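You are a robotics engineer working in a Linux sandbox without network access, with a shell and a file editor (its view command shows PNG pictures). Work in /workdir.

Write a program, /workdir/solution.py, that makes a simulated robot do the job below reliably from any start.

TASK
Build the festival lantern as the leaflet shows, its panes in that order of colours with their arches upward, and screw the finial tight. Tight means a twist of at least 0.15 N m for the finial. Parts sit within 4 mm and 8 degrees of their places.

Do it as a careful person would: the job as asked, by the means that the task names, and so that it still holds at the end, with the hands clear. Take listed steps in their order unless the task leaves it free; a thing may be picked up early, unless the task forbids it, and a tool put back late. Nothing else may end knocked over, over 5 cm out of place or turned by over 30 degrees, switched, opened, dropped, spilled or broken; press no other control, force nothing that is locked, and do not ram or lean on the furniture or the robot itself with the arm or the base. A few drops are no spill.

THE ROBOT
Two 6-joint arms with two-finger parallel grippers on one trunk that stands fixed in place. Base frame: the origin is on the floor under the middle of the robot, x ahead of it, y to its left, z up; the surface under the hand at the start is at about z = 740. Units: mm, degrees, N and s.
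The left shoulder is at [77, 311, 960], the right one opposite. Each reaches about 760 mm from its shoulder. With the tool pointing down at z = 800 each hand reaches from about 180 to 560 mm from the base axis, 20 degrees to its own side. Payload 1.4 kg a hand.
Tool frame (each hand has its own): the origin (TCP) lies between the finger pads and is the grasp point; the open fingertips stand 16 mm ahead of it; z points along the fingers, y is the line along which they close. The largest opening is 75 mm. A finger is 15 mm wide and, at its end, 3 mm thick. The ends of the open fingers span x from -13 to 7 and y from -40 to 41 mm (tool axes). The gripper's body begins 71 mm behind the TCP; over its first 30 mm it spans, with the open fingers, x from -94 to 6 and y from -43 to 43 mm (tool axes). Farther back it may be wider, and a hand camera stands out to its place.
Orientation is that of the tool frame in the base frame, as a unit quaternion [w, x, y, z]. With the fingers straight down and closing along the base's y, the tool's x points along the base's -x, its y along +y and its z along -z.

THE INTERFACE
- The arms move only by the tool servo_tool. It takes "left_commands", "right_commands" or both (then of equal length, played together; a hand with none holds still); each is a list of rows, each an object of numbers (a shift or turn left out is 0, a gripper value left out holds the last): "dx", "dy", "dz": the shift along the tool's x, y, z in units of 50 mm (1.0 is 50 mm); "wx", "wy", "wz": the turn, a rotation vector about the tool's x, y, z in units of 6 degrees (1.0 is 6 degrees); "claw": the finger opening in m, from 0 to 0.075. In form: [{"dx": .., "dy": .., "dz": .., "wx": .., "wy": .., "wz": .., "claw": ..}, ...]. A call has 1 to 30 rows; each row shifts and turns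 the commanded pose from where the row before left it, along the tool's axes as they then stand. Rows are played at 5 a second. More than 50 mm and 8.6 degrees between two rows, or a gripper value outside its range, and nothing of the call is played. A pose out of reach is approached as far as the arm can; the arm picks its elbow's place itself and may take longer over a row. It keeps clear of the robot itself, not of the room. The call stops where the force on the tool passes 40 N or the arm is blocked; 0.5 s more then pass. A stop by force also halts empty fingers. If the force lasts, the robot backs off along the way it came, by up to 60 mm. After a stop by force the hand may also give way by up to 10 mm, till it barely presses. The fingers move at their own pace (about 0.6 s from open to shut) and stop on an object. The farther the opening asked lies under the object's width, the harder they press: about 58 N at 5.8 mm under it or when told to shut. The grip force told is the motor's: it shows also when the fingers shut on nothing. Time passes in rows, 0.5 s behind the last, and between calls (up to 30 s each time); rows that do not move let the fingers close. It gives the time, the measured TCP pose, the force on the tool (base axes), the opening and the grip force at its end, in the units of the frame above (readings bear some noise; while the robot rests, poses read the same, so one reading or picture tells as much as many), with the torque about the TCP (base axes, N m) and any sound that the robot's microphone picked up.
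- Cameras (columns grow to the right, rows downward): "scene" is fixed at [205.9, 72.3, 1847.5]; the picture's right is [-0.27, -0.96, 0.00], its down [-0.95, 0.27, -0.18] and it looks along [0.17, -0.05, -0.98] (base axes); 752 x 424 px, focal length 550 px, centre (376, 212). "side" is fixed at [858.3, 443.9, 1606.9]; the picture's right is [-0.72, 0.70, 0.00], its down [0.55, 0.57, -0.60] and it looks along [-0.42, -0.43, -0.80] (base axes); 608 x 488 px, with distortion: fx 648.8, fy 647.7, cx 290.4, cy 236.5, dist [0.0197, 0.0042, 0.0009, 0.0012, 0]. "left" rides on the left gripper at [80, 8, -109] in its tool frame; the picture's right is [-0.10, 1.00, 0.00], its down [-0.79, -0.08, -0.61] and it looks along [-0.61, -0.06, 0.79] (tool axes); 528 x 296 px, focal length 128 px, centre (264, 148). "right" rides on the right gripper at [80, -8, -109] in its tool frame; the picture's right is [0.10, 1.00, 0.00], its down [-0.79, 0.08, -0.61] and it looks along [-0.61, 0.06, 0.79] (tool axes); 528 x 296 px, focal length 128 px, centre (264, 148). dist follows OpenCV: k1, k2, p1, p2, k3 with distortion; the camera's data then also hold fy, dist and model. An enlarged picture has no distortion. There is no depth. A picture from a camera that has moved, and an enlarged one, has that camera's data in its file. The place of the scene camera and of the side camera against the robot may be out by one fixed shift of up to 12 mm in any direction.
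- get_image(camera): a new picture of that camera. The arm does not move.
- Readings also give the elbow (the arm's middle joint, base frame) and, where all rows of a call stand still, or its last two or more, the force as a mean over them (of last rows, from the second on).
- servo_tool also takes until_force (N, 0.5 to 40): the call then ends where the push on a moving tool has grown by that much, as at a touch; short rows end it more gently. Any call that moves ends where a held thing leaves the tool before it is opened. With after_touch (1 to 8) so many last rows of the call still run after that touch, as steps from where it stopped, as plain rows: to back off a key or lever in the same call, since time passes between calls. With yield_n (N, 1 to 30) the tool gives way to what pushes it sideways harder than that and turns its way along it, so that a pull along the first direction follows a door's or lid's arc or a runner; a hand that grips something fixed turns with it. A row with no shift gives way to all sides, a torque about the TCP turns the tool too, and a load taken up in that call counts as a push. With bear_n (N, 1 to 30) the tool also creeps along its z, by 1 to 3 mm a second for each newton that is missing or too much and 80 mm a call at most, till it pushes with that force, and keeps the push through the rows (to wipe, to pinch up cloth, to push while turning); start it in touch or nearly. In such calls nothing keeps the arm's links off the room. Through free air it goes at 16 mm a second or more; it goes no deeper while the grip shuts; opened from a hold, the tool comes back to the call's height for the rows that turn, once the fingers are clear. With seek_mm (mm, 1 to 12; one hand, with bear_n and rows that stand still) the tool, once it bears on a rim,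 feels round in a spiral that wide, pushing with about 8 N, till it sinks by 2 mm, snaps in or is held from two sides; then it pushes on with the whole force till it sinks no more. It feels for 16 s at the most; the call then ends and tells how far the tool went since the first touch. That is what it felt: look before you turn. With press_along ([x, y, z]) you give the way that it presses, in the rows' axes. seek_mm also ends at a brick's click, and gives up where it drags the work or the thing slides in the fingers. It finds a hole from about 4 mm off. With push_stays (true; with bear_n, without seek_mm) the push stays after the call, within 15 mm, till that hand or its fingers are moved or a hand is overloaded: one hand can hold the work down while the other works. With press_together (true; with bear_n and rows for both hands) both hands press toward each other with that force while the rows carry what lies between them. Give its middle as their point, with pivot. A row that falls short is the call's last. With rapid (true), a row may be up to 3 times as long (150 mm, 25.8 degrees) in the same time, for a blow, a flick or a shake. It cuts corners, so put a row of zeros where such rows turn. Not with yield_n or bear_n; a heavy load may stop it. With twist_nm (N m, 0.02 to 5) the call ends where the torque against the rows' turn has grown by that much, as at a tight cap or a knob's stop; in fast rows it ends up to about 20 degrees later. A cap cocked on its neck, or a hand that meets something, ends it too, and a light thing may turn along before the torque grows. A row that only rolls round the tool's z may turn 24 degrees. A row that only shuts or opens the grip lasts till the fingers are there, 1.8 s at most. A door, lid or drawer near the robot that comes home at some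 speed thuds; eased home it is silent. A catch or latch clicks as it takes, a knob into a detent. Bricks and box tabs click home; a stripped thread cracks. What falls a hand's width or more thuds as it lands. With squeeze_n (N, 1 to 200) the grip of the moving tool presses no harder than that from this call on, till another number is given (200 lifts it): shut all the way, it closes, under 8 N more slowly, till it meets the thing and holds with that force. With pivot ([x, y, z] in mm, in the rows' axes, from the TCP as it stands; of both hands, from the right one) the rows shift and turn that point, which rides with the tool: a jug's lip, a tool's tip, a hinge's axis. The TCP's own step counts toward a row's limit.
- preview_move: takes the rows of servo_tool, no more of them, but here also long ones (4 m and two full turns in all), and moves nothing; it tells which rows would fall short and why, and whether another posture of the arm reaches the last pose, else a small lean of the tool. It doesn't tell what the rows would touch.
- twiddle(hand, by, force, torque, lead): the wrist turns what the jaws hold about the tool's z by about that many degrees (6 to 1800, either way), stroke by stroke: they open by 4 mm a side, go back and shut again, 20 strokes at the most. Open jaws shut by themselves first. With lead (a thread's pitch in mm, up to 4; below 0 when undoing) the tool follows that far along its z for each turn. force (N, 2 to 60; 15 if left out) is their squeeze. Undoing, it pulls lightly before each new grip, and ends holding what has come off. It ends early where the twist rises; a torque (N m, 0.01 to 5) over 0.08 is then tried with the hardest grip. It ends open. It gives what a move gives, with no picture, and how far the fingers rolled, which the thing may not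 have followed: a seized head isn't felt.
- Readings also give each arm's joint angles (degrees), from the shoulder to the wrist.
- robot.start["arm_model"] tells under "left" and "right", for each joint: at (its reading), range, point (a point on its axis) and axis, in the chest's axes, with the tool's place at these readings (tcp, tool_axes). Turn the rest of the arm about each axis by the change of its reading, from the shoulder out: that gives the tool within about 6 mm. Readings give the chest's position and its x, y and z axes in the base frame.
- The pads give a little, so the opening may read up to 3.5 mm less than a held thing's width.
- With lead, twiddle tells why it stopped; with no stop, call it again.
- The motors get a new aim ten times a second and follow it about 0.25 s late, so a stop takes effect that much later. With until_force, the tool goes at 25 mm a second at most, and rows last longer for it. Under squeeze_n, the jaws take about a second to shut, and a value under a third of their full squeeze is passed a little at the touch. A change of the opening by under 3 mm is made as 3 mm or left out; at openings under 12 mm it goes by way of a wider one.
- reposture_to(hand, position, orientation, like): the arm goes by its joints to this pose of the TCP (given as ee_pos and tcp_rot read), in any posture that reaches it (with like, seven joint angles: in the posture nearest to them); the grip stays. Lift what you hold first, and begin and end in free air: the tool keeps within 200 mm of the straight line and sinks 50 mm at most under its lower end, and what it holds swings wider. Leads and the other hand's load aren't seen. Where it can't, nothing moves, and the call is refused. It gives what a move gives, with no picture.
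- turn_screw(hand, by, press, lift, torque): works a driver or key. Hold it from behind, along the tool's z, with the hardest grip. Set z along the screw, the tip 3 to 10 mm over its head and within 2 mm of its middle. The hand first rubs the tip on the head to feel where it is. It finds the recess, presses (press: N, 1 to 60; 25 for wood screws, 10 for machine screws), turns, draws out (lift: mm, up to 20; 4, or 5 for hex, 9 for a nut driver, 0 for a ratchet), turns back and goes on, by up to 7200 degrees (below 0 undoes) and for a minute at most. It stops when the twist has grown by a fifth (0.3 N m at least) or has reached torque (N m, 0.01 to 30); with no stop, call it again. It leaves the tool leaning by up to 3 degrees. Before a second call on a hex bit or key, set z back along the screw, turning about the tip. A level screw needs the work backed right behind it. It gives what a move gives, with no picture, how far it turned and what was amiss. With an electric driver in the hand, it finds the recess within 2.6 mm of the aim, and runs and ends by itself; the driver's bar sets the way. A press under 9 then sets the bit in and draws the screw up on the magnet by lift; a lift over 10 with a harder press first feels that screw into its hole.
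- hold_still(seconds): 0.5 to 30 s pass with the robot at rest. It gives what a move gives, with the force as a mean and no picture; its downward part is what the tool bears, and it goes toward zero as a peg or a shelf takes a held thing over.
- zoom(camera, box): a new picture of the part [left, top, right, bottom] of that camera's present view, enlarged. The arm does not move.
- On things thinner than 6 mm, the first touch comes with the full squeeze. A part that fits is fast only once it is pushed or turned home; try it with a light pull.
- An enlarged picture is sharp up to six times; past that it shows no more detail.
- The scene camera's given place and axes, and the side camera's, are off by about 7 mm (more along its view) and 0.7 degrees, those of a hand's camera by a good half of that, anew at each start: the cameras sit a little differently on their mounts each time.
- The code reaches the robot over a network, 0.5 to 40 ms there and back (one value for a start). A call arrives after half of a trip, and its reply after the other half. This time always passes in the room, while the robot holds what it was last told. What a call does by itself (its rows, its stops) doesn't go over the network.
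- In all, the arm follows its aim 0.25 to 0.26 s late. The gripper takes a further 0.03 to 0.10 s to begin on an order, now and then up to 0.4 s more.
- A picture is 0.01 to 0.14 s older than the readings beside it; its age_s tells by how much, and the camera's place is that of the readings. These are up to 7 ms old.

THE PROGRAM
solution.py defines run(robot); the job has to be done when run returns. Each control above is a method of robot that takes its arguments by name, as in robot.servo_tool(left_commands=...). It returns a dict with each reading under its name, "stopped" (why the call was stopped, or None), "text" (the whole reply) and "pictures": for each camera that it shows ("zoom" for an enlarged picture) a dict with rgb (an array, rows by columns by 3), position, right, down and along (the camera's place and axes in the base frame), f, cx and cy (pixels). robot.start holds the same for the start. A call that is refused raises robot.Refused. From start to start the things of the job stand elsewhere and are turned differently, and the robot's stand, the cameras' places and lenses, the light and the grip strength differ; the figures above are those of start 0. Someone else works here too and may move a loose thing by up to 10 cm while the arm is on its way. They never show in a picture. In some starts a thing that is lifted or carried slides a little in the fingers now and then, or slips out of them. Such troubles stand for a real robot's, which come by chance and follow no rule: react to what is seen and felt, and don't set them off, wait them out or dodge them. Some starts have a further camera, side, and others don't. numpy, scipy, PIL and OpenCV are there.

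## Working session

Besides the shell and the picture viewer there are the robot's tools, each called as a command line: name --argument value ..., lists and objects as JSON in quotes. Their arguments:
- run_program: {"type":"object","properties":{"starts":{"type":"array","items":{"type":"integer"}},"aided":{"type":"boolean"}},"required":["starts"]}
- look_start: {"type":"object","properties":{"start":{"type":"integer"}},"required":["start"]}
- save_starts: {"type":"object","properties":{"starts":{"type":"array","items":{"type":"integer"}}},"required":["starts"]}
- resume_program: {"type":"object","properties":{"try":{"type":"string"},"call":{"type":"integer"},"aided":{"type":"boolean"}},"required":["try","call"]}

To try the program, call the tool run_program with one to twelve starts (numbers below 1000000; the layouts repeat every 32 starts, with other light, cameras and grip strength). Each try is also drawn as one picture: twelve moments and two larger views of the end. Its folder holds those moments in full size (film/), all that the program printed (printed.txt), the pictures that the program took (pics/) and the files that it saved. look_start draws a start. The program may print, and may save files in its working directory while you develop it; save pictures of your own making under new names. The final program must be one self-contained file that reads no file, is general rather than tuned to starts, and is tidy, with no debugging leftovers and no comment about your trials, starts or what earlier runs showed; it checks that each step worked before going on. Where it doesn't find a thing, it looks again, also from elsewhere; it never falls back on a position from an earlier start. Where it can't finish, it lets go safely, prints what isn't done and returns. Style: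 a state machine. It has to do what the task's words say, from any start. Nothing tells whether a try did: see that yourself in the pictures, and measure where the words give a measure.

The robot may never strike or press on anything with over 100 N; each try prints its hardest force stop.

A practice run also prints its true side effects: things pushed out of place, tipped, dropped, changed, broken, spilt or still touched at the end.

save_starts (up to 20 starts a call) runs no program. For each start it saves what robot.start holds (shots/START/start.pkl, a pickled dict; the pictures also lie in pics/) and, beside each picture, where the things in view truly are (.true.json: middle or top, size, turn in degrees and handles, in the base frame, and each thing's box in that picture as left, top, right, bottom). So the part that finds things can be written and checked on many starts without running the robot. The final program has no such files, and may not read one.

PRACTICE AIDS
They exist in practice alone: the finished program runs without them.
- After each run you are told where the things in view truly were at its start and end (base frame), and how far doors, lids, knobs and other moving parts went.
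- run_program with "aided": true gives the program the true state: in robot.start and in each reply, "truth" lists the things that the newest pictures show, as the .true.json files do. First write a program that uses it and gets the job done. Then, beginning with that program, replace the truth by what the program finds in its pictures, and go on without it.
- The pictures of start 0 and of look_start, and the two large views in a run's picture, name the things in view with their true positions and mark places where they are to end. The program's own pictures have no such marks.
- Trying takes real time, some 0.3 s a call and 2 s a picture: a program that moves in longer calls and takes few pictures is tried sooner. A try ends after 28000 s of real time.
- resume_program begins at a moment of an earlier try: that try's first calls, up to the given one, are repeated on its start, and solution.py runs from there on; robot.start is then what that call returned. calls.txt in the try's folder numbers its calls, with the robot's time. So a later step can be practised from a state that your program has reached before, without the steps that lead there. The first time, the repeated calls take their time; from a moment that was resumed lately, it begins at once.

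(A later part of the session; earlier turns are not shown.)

View /workdir/v/a.png

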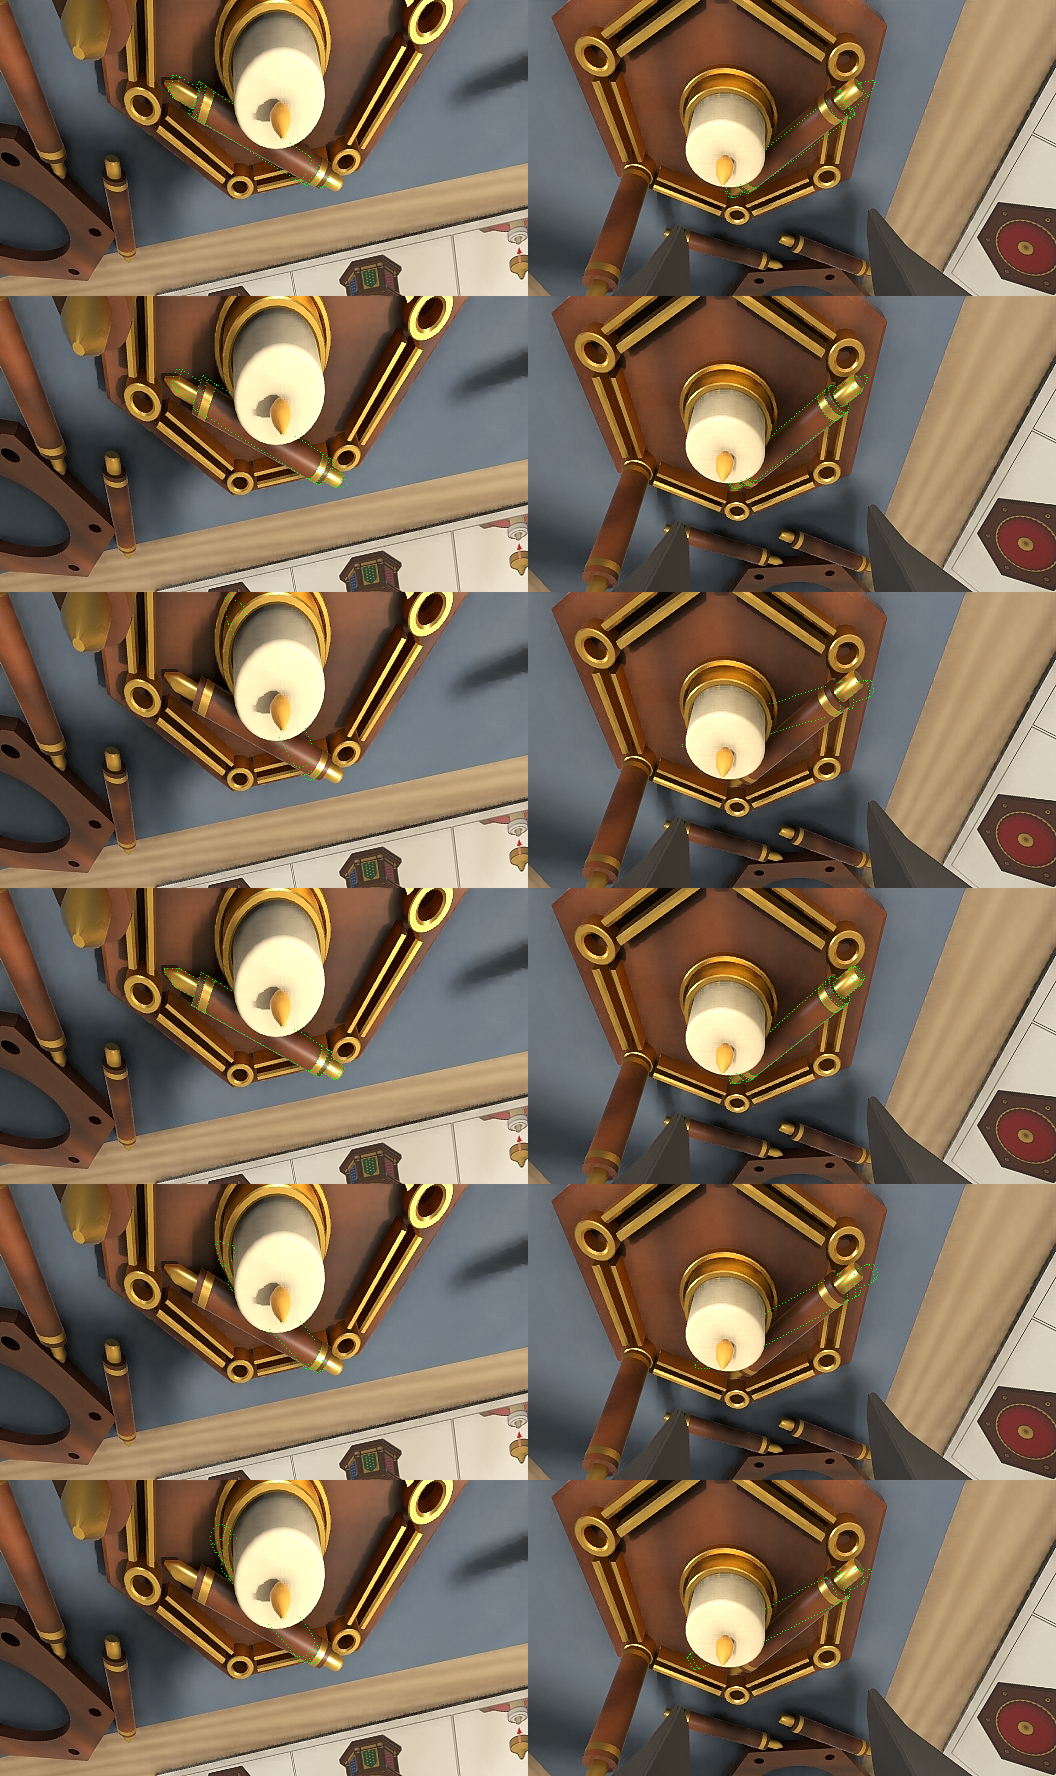

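```bash
cd /workdir && wc -l src/* && cat build.sh && cat src/k_job.py | sed -n 1,420p
```

```text
    21 src/a_head.py
   100 src/b2_colours.py
   118 src/b_geom.py
   154 src/c_solids.py
   197 src/d_vision.py
    84 src/e_kit.py
    56 src/f_linkage.py
   367 src/g_find.py
   236 src/h_arm.py
    78 src/i_room.py
   424 src/j_plan.py
   727 src/k_job.py
  2562 total
#!/bin/bash
# build.sh [extra files | checkpoint.pkl]: dev build ; build.sh final : final build
cd /workdir
if [ "$1" = final ]; then cat $(ls src/*.py | LC_ALL=C sort) > solution.py; else
cat $(ls src/*.py | LC_ALL=C sort) devlog.py > solution.py
for f in "$@"; do case $f in *.pkl) echo "_CK = '$(base64 -w0 $f)'" >> solution.py;; *) cat $f >> solution.py;; esac; done
fi
python3 -m py_compile solution.py && wc -l solution.py


# ---------------------------------------------------------------------------- the job

class State(enum.Enum):
    (SURVEY, CHOOSE, EXAMINE, PLAN, FETCH, CARRY, FIT, RELEASE, CHECK, THREAD, REACH, REGRIP, RUN_DOWN, TIGHTEN,
     RECOVER, SEARCH, NUDGE, FINISH, GIVE_UP, END) = range(20)


@dataclasses.dataclass(eq=False)
class Step:
    """What the leaflet asks for at one spot, and the part that sits there."""
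    name: str
    spot: Spot
    part: Part = None
    delays: int = 0     # how often it has been left for later

    @property
    def turn(self):
        """Sorts the steps as the leaflet does, and among pillars or panes puts those last that have been left."""
        kind = 'pane' if self.name in PANE_COLOURS else self.name
        return ('holder', 'candle', 'pillar', 'pane', 'ring', 'dome', 'bead', 'finial').index(kind), self.delays


def leaflet(room, shoulder):
    """The steps in the leaflet's order. Among pillars and among panes, those farthest from a shoulder come first."""
    def far_first(steps):
        return sorted(steps, key=lambda step: -norm(step.spot.T[:2, 3] - shoulder[:2]))

    base, kit = room.base, {part.name: part for part in room.parts}
    pillars = [Step('pillar', Spot(pose(polar(SOCKET_RADIUS, angle, FLOOR_Z)), 12, 0.2, base)) for angle in range(30, 360, 60)]
    panes = [Step(PANE_COLOURS[angle // 60 % 3], Spot(spun(angle, polar(SLOT_RADIUS, angle, FLOOR_Z)), 12, 0.4, base,
                                                      [[15 * UP, polar(aside, angle, 19)] for aside in (18, -18)]))
             for angle in range(0, 360, 60)]
    return [Step('holder', Spot(pose(FLOOR_Z * UP), 4.4, 0.5, base)),
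            Step('candle', Spot(pose(8 * UP), 8, 0.5, kit['holder'])),
            *far_first(pillars), *far_first(panes),
            Step('ring', Spot(pose(106 * UP), 16, 1.5, base)),
            Step('dome', Spot(pose(5 * UP), 7, 1.2, kit['ring'])),
            Step('bead', Spot(pose(68 * UP), 22, 0.4, kit['dome'])),
            Step('finial', Spot(pose(88.6 * UP), 0, 0.3, kit['dome']))]


class Job:
    LOOSE = ('dome', 'ring', 'candle', 'holder', 'bead', 'finial')
    PATIENCE = 14   # how many setbacks one step may have
    SEATED = 82.5   # the finial's height on the dome when it is down on the bead
    TIGHT = 0.24    # N m: what the leaflet asks for, and a share for the joints' friction
    LIGHT_PUSH, FIRM_PUSH = 6.0, 22.0   # N: they keep the dome from turning along with the finial
    SEAT_PUSH = 3.5     # N: it keeps a pillar down in its socket while the fingers let go

    def __init__(self, robot):
        self.robot = robot
        self.arms = [Arm(robot, side) for side in ('left', 'right')]
        self.overhead = Eye(robot, 'scene')
        self.room = self.steps = self.step = self.part = None
        self.arm = self.witness = None          # the arm that works, and the other one if it looks on
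        self.take = self.put = self.asides = None
        self.doubtful, self.blanks = [], []     # parts that have to be looked for, and places where one was not found
        self.setbacks = self.misfits = self.progress = 0
        self.hold = self.ends = None            # how the hand holds the finial, and how far it can swing round it
        self.angle, self.trim, self.heights, self.dragged = 0.0, np.zeros(3), [], False

    def run(self, state=State.SURVEY):
        last_resort = {State.GIVE_UP: State.FINISH, State.FINISH: State.END}
        while state is not State.END:
            if self.setbacks > self.PATIENCE and state not in last_resort:
                state = State.GIVE_UP
            try:
                state = getattr(self, state.name.lower())()
            except (Setback, self.robot.Refused, ArithmeticError, ValueError) as setback:
                print(f'Setback: {setback}')
                self.setbacks += 1
                state = last_resort.get(state, State.RECOVER)

    # looking

    def scene(self, *without):
        return self.room.scene(*without) + [body for arm in self.arms for body in (arm.tool, arm.eye.body)]

    def onlookers(self, arm, point):
        """The arms whose cameras have a near view of a point: this one, and the other if it watches the lantern."""
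        return [arm] + [self.witness] * (self.witness not in (None, arm) and norm(point[:2]) < 130)

    def observe(self, arm, focus, radius, parts=None, coarse=False, wobble=1.0):
        """Looks through the hands' cameras, and corrects the poses of the hands and of some parts."""
        parts, base = parts or {}, self.room.base
        doubt, scene, onlookers = arm.doubt(wobble), self.scene(), self.onlookers(arm, focus)
        marks = self.room.fixtures + [part for part in self.room.parts if part.steady and part not in parts]
        views = [arm.eye.look()] + [each.eye.zoom(focus, radius) for each in onlookers]
        pixels = math.sqrt(np.trace(doubt[:3, :3])) + 3 * math.sqrt(np.trace(doubt[3:, 3:]))
        Match(views[:1], scene, {arm.tool: doubt}, [each for each in (24, 16, 10, 6) if each < 3 * pixels] + [4], marks)
        if coarse:
            Match(views[1:], scene, parts, [20, 14, 9], list(parts), 4.0)
        if Match(views[:1], scene, {base: [1, 1, 0.01, 0.01, 0.01, 1]}, [4], [base]).support()[1] < 0.6:
            Match(views[:1], scene, {base: [15, 15, 0.01, 0.01, 0.01, 8]}, [24, 16, 10, 6, 4], [base])
        free = {arm.tool: doubt, base: [0.5, 0.5, 0.01, 0.01, 0.01, 0.3], **parts}
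        free.update({each.tool: [0.2, 0.2, 0.2, 0.04, 0.04, 0.04] for each in onlookers[1:]})
        match = Match(views, scene, free, [7, 5, 4], marks + list(parts))
        arm.learn(arm.tool.T, match.doubt(arm.tool))
        return views, match

    def calibrate(self, arm):
        """Finds where a hand's camera sits, from the fingertips, and gets a first idea of the arm's faults."""
        for place, tilt, swing in (((370, 200, 960), 25, 0), ((400, 130, 930), 35, 25), ((380, 200, 920), 15, -20)):
            self.travel(arm, self.posture(arm, place, tilt, swing), 50)
            if not arm.ready:
                self.observe(arm, arm.tool.T[:3, 3], 100)
                tips = Body('fingertips', arm.tool.solids[2::3], parent=arm.tool)
                view = arm.eye.zoom(carry(arm.tool.T, [-10, 0, 0]), 42)
                Match([view], self.scene(), {arm.eye.body: [3.5, 3.5, 3.5, 0.35, 0.35, 0.35]},
                      [24, 16, 10, 6, 4], [tips], 3.0)
                arm.forget()
                arm.ready = True
            self.observe(arm, np.zeros(3), 110)

    def sight(self, part, shift):
        """Looks at a resting part that may be off by so much."""
        if part.steady:
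            doubt = part.doubt((0.25, 0.25, 0.1), 0.6, about=np.zeros(3))
        elif part.perched:
            doubt = part.doubt((shift, shift, 0.4), 0.6, 1.5)
        else:
            doubt = part.doubt((shift, shift, 0.25), 0.15, 2 * shift)
        views, match = self.observe(self.arm, part.centre, part.radius + 22 + 3 * shift, {part: doubt}, shift >= 3)
        others = self.scene(part)
        if belied(part, views[1], others) if part.steady else not borne_out(part, match, views[1:], others):
            raise Setback(f'the {part.name} is not where it was')

    def watch(self, wobble=1.0):
        """Looks at the part in the hand, and at what it goes onto. Gives its shift from its seat."""
        arm, part, bearer, before = self.arm, self.part, self.put.spot.parent, self.part.T
        onlookers = self.onlookers(arm, part.centre)
        parts = {part: part.doubt_in_hand(1.2 * len(onlookers))}
        while isinstance(bearer, Part) and norm(part.world[:3, 3] - self.put.seat[:3, 3]) < 60:
            parts[bearer] = bearer.doubt((0.7, 0.7, 0.1), 0.1)
            bearer = bearer.parent
        _, match = self.observe(arm, part.world[:3, 3], max(40, 0.8 * part.radius + 15), parts, wobble=wobble)
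        if not arm.grips(self.put.grip.width):
            raise Setback(f'the {part.name} has left the fingers')
        faint = part.name == 'bead' or (self.put.grip.width < 10 and len(onlookers) == 1)   # white on white, or edge on
        if not faint and (match.support(part)[1] < 0.6 or part.slide_from(before) > 2):
            views = [each.eye.zoom(part.centre, part.radius + 25) for each in onlookers]
            if not find_in_hand(views, part, self.scene(part), before):
                raise Setback(f'the {part.name} is not to be seen in the hand')
            if part.slide_from(before) > 7:
                raise Setback(f'the {part.name} has slid in the fingers')
        return part.world[:3, 3] - self.put.seat[:3, 3]

    def lift(self):
        """How high the highest point of the held part's foot is over its seat."""
        height = self.watch(2)[2]
        return height + self.part.half_width * norm(np.cross(self.part.world[:3, 2], self.put.seat[:3, 2]))

    def take_stock(self, view):
        """Notes the parts that a view does not show where they ought to be, as far as a hand can still get at them."""
        roofed = any(step.part for step in self.steps if step.name == 'ring')
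        for part in self.room.parts:
            covered = (roofed and part.parent) or any(other.parent is part for other in self.room.parts)
            if not covered and part not in self.doubtful and belied(part, view, self.scene(part)):
                self.doubtful.append(part)

    def overview(self):
        """Enlarged pictures of the table from above, with the arms out of the way."""
        for arm in self.arms:
            self.park(arm)
        self.overhead.look()
        middles = (-40, 230), (-40, -60), (-40, -350), (190, -350), (190, 150), (-40, -560)
        return [self.overhead.zoom((x, y, 20), 215) for x, y in middles]

    def vantages(self):
        """Further sets of pictures of the table, from the hands' cameras in one place after another."""
        for arm, place in itertools.product(self.arms[::-1], ((430, 130, 1020), (450, 400, 1000), (300, 150, 1020))):
            self.employ(arm)
            self.travel(arm, self.posture(arm, place, 15), 75)
            self.observe(arm, np.zeros(3), 110, wobble=3)
            x, y, _ = arm.eye.body.world[:3, 3]
            yield [arm.eye.zoom((x + ahead, y + aside, 0), 130) for ahead in (20, 220) for aside in (-110, 110)]

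    def locate(self, part, overview):
        """Searches the whole table for a part."""
        ruled_out = [a for a, b in itertools.combinations(self.blanks, 2) if norm(a - b) < 15]
        for views in itertools.chain([overview], self.vantages()):
            if find_part(views, part, self.scene(part), ruled_out):
                return
        self.blanks = []
        raise Setback(f'the {part.name} is not to be seen')

    # moving

    def posture(self, arm, place, tilt, swing=0):
        """The joint angles for a place in the robot's frame (on the arm's own side), with the hand tilted outward."""
        place = np.multiply(place, [1, arm.outward, 1])
        rotation = turn([0, 0, heading(place - arm.linkage.root) - swing * arm.outward]) @ DOWN @ turn([0, -tilt, 0])
        return arm.linkage.solve(pose(place, rotation)) + arm.faults[:6]

    def partner(self, arm):
        return self.arms[arm is self.arms[0]]

    def travel(self, arm, joints, gap=None):
        way = route(self.room, arm, joints, arm.gap if gap is None else max(gap, arm.gap))
        if arm is self.arm and self.witness and arm.distance(way, self.witness) < ELBOW_ROOM:
            self.park(self.witness)
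        arm.follow(way, gap)

    def park(self, arm):
        joints = self.posture(arm, (190, 500, 1000), 0)
        if arm is self.witness:
            self.witness = None
        if np.abs(joints - arm.joints).max() > 6:
            self.travel(arm, joints)

    def employ(self, arm):
        """Makes an arm the one that works."""
        for each in self.arms:
            if not each.ready:
                self.park(self.partner(each))
                self.calibrate(each)
        if arm is not self.arm:
            self.park(self.partner(arm))
            self.arm, self.witness = arm, None

    def post_witness(self):
        """Brings the other hand's camera to where it sees the work from the side."""
        other = self.partner(self.arm)
        joints = None if self.witness else lookout(self.room, other, self.arm)
        if joints is not None:
            self.travel(other, joints, 75)
            for wobble in (3, 1):
                self.observe(other, np.zeros(3), 110, wobble=wobble)
            self.witness = other

    def bring(self, shift, free=True, push=0.0):
        """Moves the held part to a shift from its seat. The hand turns only where that is worth it."""
        arm, goal = self.arm, shifted(self.put.seat, shift)
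        if not free or apart(goal, self.part.world)[1] < 0.8:
            arm.glide(shifted(arm.tool.T, (goal - self.part.world)[:3, 3]), 4, free, push)
        else:
            arm.glide(goal @ inverse(self.part.T), 4, free, push)

    def steer(self, shift, within):
        """Brings the held part to a shift from its seat, and corrects it by sight."""
        for _ in range(7):
            self.bring(shift)
            off = self.watch(2) - shift
            if norm(off[:2]) < within and abs(off[2]) < 2:
                break

    def restance(self, stance, spot, grip=None):
        stance = Planner(self.room, self.arms, self.part, True).stance(stance.arm, grip or stance.grip, spot)
        if not stance:
            raise Setback(f'the hand has no room for the {self.part.name}')
        return stance

    def source(self, part):
        """The spot that a part is taken from."""
        spot = self.step.spot
        if norm(part.world[:3, 3] - spot.world[:3, 3]) < spot.mouth + 5:
            return Spot(part.world, spot.mouth, ways=spot.ways if spot.slot else None)
        standing = part.name in PANE_COLOURS + ('pillar',) and part.world[2, 2] > 0.9
        return Spot(part.world, 12 * standing, swivels=part.name == 'pillar' and abs(part.world[2, 2]) < 0.5)

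    def holding(self):
        """The grip as it truly is."""
        return dataclasses.replace(self.put.grip, T=inverse(self.part.T))

    def book(self, spot):
        """Notes that the part sits at a spot."""
        part = self.part
        part.T = spot.nearest(part)
        doubt = part.doubt((spot.play, spot.play, 0.1), 0.15, 1, np.zeros(3))
        views, _ = self.observe(self.arm, part.centre, part.radius + 20, {part: doubt})
        part.steady, part.known, part.perched = True, True, False
        part.attach(spot.parent)
        for step in self.steps:
            if step.spot is spot:
                step.part = part
        self.take_stock(views[0])

    def unbook(self, part):
        """Notes that it is no longer sure where a part is."""
        part.attach(None)
        part.steady = part.known = False
        for step in self.steps:
            if step.part is part:
                step.part = None

    def open_spots(self, part):
        """The spots in the lantern and the stands that would take a part."""
        return [step.spot for step in self.steps if step.name == part.name and not step.part] + free_stands(self.room, part)

    # the states

    def survey(self):
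        eye, seen = self.overhead, self.overhead.body.T
        eye.body.T = inverse(find_board(eye.look(), 749)) @ seen
        self.settle_board(seen)
        views = self.overview()
        Match([eye.wide], self.room.scene(), {eye.body: [25, 25, 25, 1.5, 1.5, 1.5]}, [14, 8, 5])
        Match(views, self.room.scene(), {eye.body: [10, 10, 10, 0.6, 0.6, 0.6]}, [6, 4])
        self.settle_board(seen)
        for T in PANE_STANDS:
            panes = [Part(colour, T, True) for colour in PANE_COLOURS]
            self.room.parts.append(max(panes, key=lambda pane: evidence(views[:1], pane, self.room.fixtures)[0]))
        loose = [Part(name) for name in self.LOOSE]
        for part in loose:
            if find_part(views, part, self.scene()):
                self.room.parts.append(part)
        for part in loose:
            if part not in self.room.parts:
                self.locate(part, [])
                self.room.parts.append(part)
        self.steps = leaflet(self.room, carry(self.arms[0].foot, self.arms[0].linkage.root))
        return State.CHOOSE

    def settle_board(self, seen):
        board = seen @ inverse(self.overhead.body.T)
        board = spun(heading(board[:3, 0]), board[:3, 3])
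        self.room = Room(board, find_leaflet(self.overhead.wide))
        self.room.parts = [Part('pillar', T, True) for T in PILLAR_STANDS]
        for arm in self.arms:
            arm.board = board
            arm.locate()

    def choose(self):
        if self.doubtful:
            self.part = self.doubtful.pop(0)
            return State.EXAMINE
        done = sum(step.part is not None for step in self.steps)
        if done > self.progress:
            self.progress, self.setbacks = done, max(0, self.setbacks - 5)
        step = min((step for step in self.steps if step.part is None), key=lambda step: step.turn, default=None)
        if step is not self.step:
            self.step, self.part, self.take, self.misfits = step, None, None, 0
            self.asides, self.room.mishaps = itertools.cycle((0, 0, 1.2, -1.2, 2.2, -2.2)), []
        return State.PLAN if step else State.FINISH

    def examine(self):
        """Works out from two sides how the part lies."""
        part, views = self.part, []
        self.unbook(part)
        place = part.centre
        arms = sorted(self.arms, key=lambda arm: norm(carry(arm.foot, arm.linkage.root) - place) - 70 * (arm is self.arm))
        arm, posts = max(((arm, viewpoints(self.room, arm, part)) for arm in arms), key=lambda pair: len(pair[1]))
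        self.employ(arm)
        for joints in sorted(posts, key=lambda joints: np.abs(joints - arm.joints).max()):
            self.travel(arm, joints)
            views.append(self.observe(arm, place, part.radius + 32, wobble=2)[0][1].kept())
        spots = [spot for spot in self.open_spots(part) if norm(carry(spot.world, part.middle) - place) < 45]
        if not (views and find_near(views, part, self.room.scene(part), [spot.world for spot in spots])):
            self.blanks.append(place)
            self.setbacks += 1
            return State.SEARCH
        part.known, self.blanks = True, []
        for spot in spots:
            if spot.holds(part) and part.name != 'finial':
                self.book(spot)
        return State.CHOOSE

    def plan(self):
        goal = self.step.spot
        if self.arm and self.arm.load:
            held = dataclasses.replace(self.put, grip=self.holding(), cost=0.0)
            _, _, put = Planner(self.room, self.arms, self.part, True).next_move([held], goal, self.misfits < 2)
            if not put:
                raise Setback(f'the {self.part.name} cannot be put anywhere as it is held')
            self.put = put
            return State.CARRY
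        used = [step.part for step in self.steps]
        parts = sorted((part for part in self.room.parts if part.name == self.step.name and part not in used),
                       key=lambda part: part.known + part.steady * (1000 + part.T[0, 3] + 0.1 * part.T[1, 3]))
        if not parts[0].known:
            self.part = parts[0]
            return State.EXAMINE
        best = (np.inf, None, None)
        for k, part in enumerate(part for part in parts if part.known):
            if best[1] and (k > 1 or not self.part.steady):
                break
            for part.T in part.guises():
                planner = Planner(self.room, self.arms, part)
                move = planner.next_move(planner.takes(self.source(part)), goal)
                if move[0] < best[0] - 1:
                    best, self.part, guise = move, part, part.T
        if best[0] > 3 * DETOUR:
            self.step.delays += 1
            if self.step.delays == 1:
                return State.CHOOSE
        if not best[1]:
            self.part = parts[0]
            return State.NUDGE
        _, self.take, self.put = best
        self.part.T, self.misfits = guise, 0
        return State.FETCH

    def fetch(self):
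        arm, part, grip = self.take.arm, self.part, self.take.grip
        self.employ(arm)
        near = arm.joints_for(shifted(self.take.tool, self.take.back))
        above = raised(arm, near, 40)
        self.travel(arm, near if above is None else above, self.take.opening)
        self.sight(part, 5 if part.steady else 3)
        take = self.take = self.restance(self.take, self.source(part))
        self.travel(arm, arm.joints_for(shifted(take.tool, take.back)))
        hold = take.offset @ grip.T
        self.sight(part, 1.5)
        for _ in range(6):
            arm.glide(part.world @ hold)
            self.sight(part, 1)
            off = to_step(inverse(part.world @ hold) @ arm.tool.T)
            if abs(off[1]) < 0.8 and norm(off[:3]) < (1.1 if grip.edgewise else 1.8):
                break
        if grip.scrape:
            arm.glide(shifted(part.world @ hold, -2.5 * UP), 4, False)
        arm.shut(grip.squeeze)
        if not arm.grips(grip.width):
            arm.open(take.opening)
            arm.glide(shifted(arm.tool.T, take.back))
            raise Setback(f'the fingers have missed the {part.name}')
        part.T = part.T @ take.offset
        part.attach(arm.tool)
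```

```bash
cd /workdir && cat src/k_job.py | sed -n 420,730p
```

```text
        part.attach(arm.tool)
        part.T = part.pinched(part.T, inverse(grip.T))
        arm.load, part.steady, part.perched, part.known = part, False, False, False
        start = arm.tool.T
        for shift in take.way:
            arm.glide(shifted(start, shift), 5, shift is take.way[-1])
        self.watch()
        return State.CARRY

    def carry(self):
        put = self.put = self.restance(self.put, self.put.spot, self.holding())
        self.travel(self.arm, self.arm.joints_for(shifted(put.tool, put.way[-1])))
        if put.spot.parent:
            self.post_witness()
        self.watch()
        return State.FIT

    def fit(self):
        put = self.put
        mouth = put.spot.mouth - put.short
        trial = max(mouth - 4, 0)
        if put.spot.slot:
            self.steer(put.way[-1], 1.0)
        for _ in range(6):
            aside = next(self.asides) if mouth else 0
            sight = unit((self.part.world - self.arm.eye.body.world)[:3, 3] * [1, 1, 0])
            self.steer(put.way[0] + aside * sight, 0.9 if put.spot.parent or mouth else 3)
            if not mouth:
                break
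            self.bring(trial * UP + aside * sight, False)
            if self.lift() < (trial + mouth) / 2 + 0.4:
                break
        else:
            self.misfits += 1
            raise Setback(f'the {self.part.name} does not go in')
        if self.part.name == 'pillar' and mouth:
            self.bring(-0.7 * UP, False, self.SEAT_PUSH)
        elif not put.short:
            self.bring(-1.8 * UP * (put.seat[2, 3] < 50), False)
        if mouth and not put.short and self.lift() > 2.8:
            self.misfits += 1
            raise Setback(f'the {self.part.name} does not go home')
        return State.RELEASE

    def straighten(self):
        """Stands a seated pillar upright, for one that is let go leaning rocks and may jump from its socket."""
        arm, part, seat = self.arm, self.part, self.put.seat[:3, 3]
        for _ in range(5):
            held = carry(part.world, 70 * UP)
            part.attach(None)
            part.T = pose(seat, swing_onto(part.T[:3, 2], held - seat) @ part.T[:3, :3])
            self.observe(arm, part.centre, part.radius + 10, {part: part.doubt((0.25, 0.25, 0.15), 2, 0.1, np.zeros(3))}, wobble=2)
            axis, rotation = part.T[:3, 2], part.T[:3, :3]
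            part.attach(arm.tool)
            if angle_between(axis, UP) < 0.8:
                break
            arm.glide(pose(seat - 0.7 * UP, swing_onto(axis, UP) @ rotation) @ inverse(part.T), 4, False, self.SEAT_PUSH)

    def sway(self):
        """How far the roof stands off the middle of the base."""
        ring = next(part for part in self.room.parts if part.name == 'ring')
        return (ring.world - self.room.base.world)[:3, 3] * [1, 1, 0]

    def unsway(self):
        """Moves the hand till it no longer holds the roof aside, which makes the pillars lean."""
        for _ in range(5):
            if norm(self.sway()) < 1.8:
                break
            self.arm.glide(shifted(self.arm.tool.T, -self.sway()), 4, False)
            self.watch(2)

    def release(self):
        arm, part, put = self.arm, self.part, self.put
        if part.name == 'finial' and put.spot is self.step.spot:
            return State.THREAD
        if part.name == 'pillar' and put.spot.mouth:
            self.straighten()
        if put.seat[2, 3] > 50:
            self.unsway()
        arm.load = None
        part.attach(None)
        part.T = put.spot.nearest(part)
        arm.open(put.opening)
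        arm.glide(shifted(arm.tool.T, put.back), 8)
        return State.CHECK

    def check(self):
        part, spot = self.part, self.put.spot
        self.setbacks += 0.5 * (spot is not self.step.spot)
        if not spot.mouth:
            return State.EXAMINE
        views, match = self.observe(self.arm, part.centre, part.radius + 20, {part: part.doubt((1, 1, 2), 4)}, wobble=3)
        if not (borne_out(part, match, views[1:], self.scene(part)) and spot.holds(part)):
            part.T = spot.world
            raise Setback(f'the {part.name} does not sit in its place')
        self.book(spot)
        return State.CHOOSE

    def stroke(self, angles, push=0.0, free=False):
        """Swings the hand through these angles about the lantern's axis, ending with this push."""
        centre = self.room.base.world[:3, 3] * [1, 1, 0] + self.part.world[2, 3] * UP + self.trim
        way = self.arm.joints_for(np.array([spun(angle, centre) @ self.hold for angle in angles]))
        self.arm.follow(list(way), free=free, push=push)
        self.angle = angles[-1]

    def swing(self, goal, push=0.0, free=False):
        self.stroke(np.linspace(self.angle, goal, math.ceil(abs(goal - self.angle) / 6 + 0.01) + 1)[1:], push, free)

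    def watch_roof(self):
        """Looks at the finial on its stud, and at how the roof is swayed and twisted. Tells whether the finial shows."""
        finial = self.part
        dome, ring = finial.parent, finial.parent.parent
        finial.T = pose(finial.T[2, 3] * UP)
        parts = {finial: finial.doubt((0.3, 0.3, 0.8), 0.5), dome: dome.doubt((0.4, 0.4, 0.1), 0.1),
                 ring: ring.doubt((1.2, 1.2, 0.1), 0.1, 2.5)}
        return self.observe(self.arm, finial.world[:3, 3] - 15 * UP, 60, parts, wobble=2)[1].shows(finial)

    def centre_roof(self):
        """Looks, and trims the hand's way so that it does not hold the roof aside."""
        self.watch_roof()
        self.trim = self.trim - 0.6 * self.sway()

    def twist(self):
        """How far the roof is turned against the base."""
        return wrap(heading(self.part.parent.parent.T[:3, 0]), 60)

    def ease(self):
        """Lets the roof come back to the middle and square, takes the push off and opens the fingers."""
        for _ in range(6):
            if self.twist() > -2.5:
                break
            self.swing(self.angle + min(5, -self.twist()), self.arm.push)
            self.centre_roof()
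        self.trim = np.zeros(3)
        for _ in range(4):
            self.stroke([self.angle] * math.ceil(self.arm.push / 3 + 1))
            self.centre_roof()
            if norm(self.sway()) < 2.2:
                break
        self.arm.open(STROKE_OPENING)
        self.trim = np.zeros(3)

    def thread(self):
        """Starts the thread, in the grip that has brought the finial."""
        arm, part, dome = self.arm, self.part, self.put.spot.parent
        self.park(self.partner(arm))
        self.hold = pose(rotation=swing_onto(part.world[:3, 2], UP) @ part.world[:3, :3]) @ inverse(part.T)
        self.angle, self.trim = 0.0, (dome.world - self.room.base.world)[:3, 3] * [1, 1, 0]
        low, high = swing_range(self.room, arm, self.put.seat[:3, 3], self.hold, self.LIGHT_PUSH)
        self.stroke([0, 0], self.LIGHT_PUSH / 2)
        self.swing(np.clip(low + 60, 0, high), self.LIGHT_PUSH / 2)
        self.swing(low, self.LIGHT_PUSH)
        self.stroke([low] * 2)
        if norm(self.watch(2)[:2]) > 2 or angle_between(part.world[:3, 2], UP) > 8:
            self.swing(high)
            raise Setback('the finial has not caught the thread')
        self.unsway()
        arm.load, self.heights, self.dragged = None, [], False
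        part.attach(dome)
        arm.open(STROKE_OPENING)
        return State.REACH

    def reach(self):
        """Brings the hand that has the longest stroke to the finial."""
        self.step_back()
        arms = [self.arm, self.partner(self.arm)]
        arm, self.hold, *self.ends = best_strokes(self.room, arms, self.part.world[:3, 3], self.FIRM_PUSH)
        self.employ(arm)
        self.angle, self.trim = 0.0, np.zeros(3)
        T = pose(self.part.world[:3, 3]) @ self.hold
        self.travel(arm, arm.joints_for(shifted(T, 36 * unit(0.5 * UP - T[:3, 2]))), STROKE_OPENING)
        self.observe(arm, self.part.centre, 60, wobble=3)
        if not self.watch_roof():
            self.part.attach(None)
            raise Setback('the finial is not on its stud')
        arm.glide(pose(self.part.world[:3, 3]) @ self.hold)
        return State.REGRIP

    def step_back(self):
        """Takes the open hand away from the finial."""
        T = self.arm.tool.T
        if norm(T[:3, 3] - self.part.centre) < 30:
            self.arm.glide(shifted(T, 32 * unit(0.5 * UP - T[:3, 2])))

    def regrip(self):
        arm, part = self.arm, self.part
        if len(self.heights) > 50:
            return State.GIVE_UP
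        self.swing(self.ends[1], free=True)
        for _ in range(4):
            if not self.watch_roof():
                raise Setback('the finial is not to be seen')
            goal = spun(self.angle, part.world[:3, 3]) @ self.hold
            if apart(arm.tool.T, goal)[0] < 1.8:
                break
            arm.glide(goal)
        self.heights.append(part.T[2, 3])
        down = self.dragged and np.mean(self.heights[-2:]) < self.SEATED + 1.5
        stalled = len(self.heights) > 7 and np.mean(self.heights[-7:-4]) - np.mean(self.heights[-3:]) < 0.4
        arm.shut(45 if down or stalled else 25)
        if not arm.grips(self.put.grip.width):
            raise Setback('the fingers have missed the finial')
        return State.TIGHTEN if down or stalled else State.RUN_DOWN

    def run_down(self):
        self.stroke([self.angle] * 2, self.LIGHT_PUSH)
        self.swing(self.ends[0], self.LIGHT_PUSH)
        self.centre_roof()
        self.dragged = self.twist() < -2
        self.ease()
        return State.REGRIP

    def tighten(self):
        arm, torques = self.arm, [0.0]
        for push in np.linspace(0, self.FIRM_PUSH, 4)[1:]:
            self.stroke([self.angle] * 3, push)
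            self.centre_roof()
        while self.angle > self.ends[0] and min(torques[-2:]) < self.TIGHT:
            self.swing(max(self.angle - (12 if torques[-1] < 0.15 else 6), self.ends[0]), self.FIRM_PUSH)
            self.centre_roof()
            torques.append(arm.twist_about(self.part.world[:3, 3]) * (self.twist() < -1.5))
        self.ease()
        if min(torques[-2:]) < self.TIGHT:
            return State.REGRIP
        print(f'The finial is tight: {np.mean(torques[-2:]):.2f} N m.')
        self.step_back()
        self.step.part = self.part
        return State.CHOOSE

    def recover(self):
        arm, part = self.arm, self.part
        if not self.steps:
            return State.SURVEY
        if not arm or not part:
            return State.CHOOSE
        self.room.mishaps.append(arm.tool.T)
        if part.name == 'finial' and part.rides_on(self.room.base):
            arm.follow([arm.joints] * 4, free=False)
            arm.open(STROKE_OPENING)
            return State.REACH
        if arm.load and not arm.grips(self.put.grip.width):
            arm.load = None
            part.attach(None)
            self.robot.hold_still(seconds=2)
            seats = [each.seat for each in (self.put, self.take) if norm((part.T - each.seat)[:2, 3]) < 12]
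            part.T = seats[0] if seats else part.resting(part.centre, part.T[:3, :3])
            return State.EXAMINE if seats else State.SEARCH
        if arm.load:
            off = part.world[:3, 3] - self.put.seat[:3, 3]
            if norm(off[:2]) < 10 and off[2] < self.put.way[-1][2]:
                start = shifted(arm.tool.T, -off[2] * UP)
                for shift in self.put.way:
                    arm.glide(shifted(start, shift), 5, False)
            return State.PLAN
        return State.EXAMINE

    def search(self):
        """Looks for the part all over the table."""
        self.locate(self.part, self.overview())
        return State.EXAMINE

    def nudge(self):
        """Pushes a part that no hand can take to where one can."""
        part = self.part
        nudge = None if part.steady else Planner(self.room, self.arms, part).best_nudge()
        if not nudge:
            raise Setback(f'no hand can bring the {part.name} to its place')
        arm, start, shift, outcome = nudge
        back = 32 * unit(UP - start[:3, 2])
        self.employ(arm)
        arm.shut(15)
        self.travel(arm, arm.joints_for(shifted(start, back)))
        self.sight(part, 1.5)
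        arm.glide(shifted(start, 4 * UP))
        self.observe(arm, part.centre, part.radius + 25)
        arm.glide(start, 4, False)
        arm.glide(shifted(start, shift), 5, False)
        part.T = outcome
        arm.glide(shifted(arm.tool.T, back - 5 * unit(shift)))
        self.setbacks += 1
        return State.EXAMINE

    def give_up(self):
        """Sets down what the hand holds."""
        arm = self.arm
        if arm and arm.load:
            planner = Planner(self.room, self.arms, self.part)
            put = next(filter(None, (planner.stance(arm, self.holding(), rest) for rest in planner.rests())), None)
            if put:
                self.travel(arm, arm.joints_for(shifted(put.tool, put.way[-1])))
            arm.play([shifted(arm.aim, -10 * k * UP) for k in range(1, 30)], until_force=6)
            arm.load = None
            self.part.attach(None)
        if arm:
            arm.open(min(arm.gap + 14, 75))
            arm.glide(shifted(arm.tool.T, 30 * unit(UP - arm.tool.T[:3, 2])))
        return State.FINISH

    def finish(self):
        missing = [step.name for step in self.steps if step.part is None] if self.steps else ['the whole lantern']
        print('Not done: ' + ', '.join(missing) if missing else 'The lantern is built.')
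        for arm in self.arms:
            self.park(arm)
        return State.END


def run(robot):
    Job(robot).run()
```

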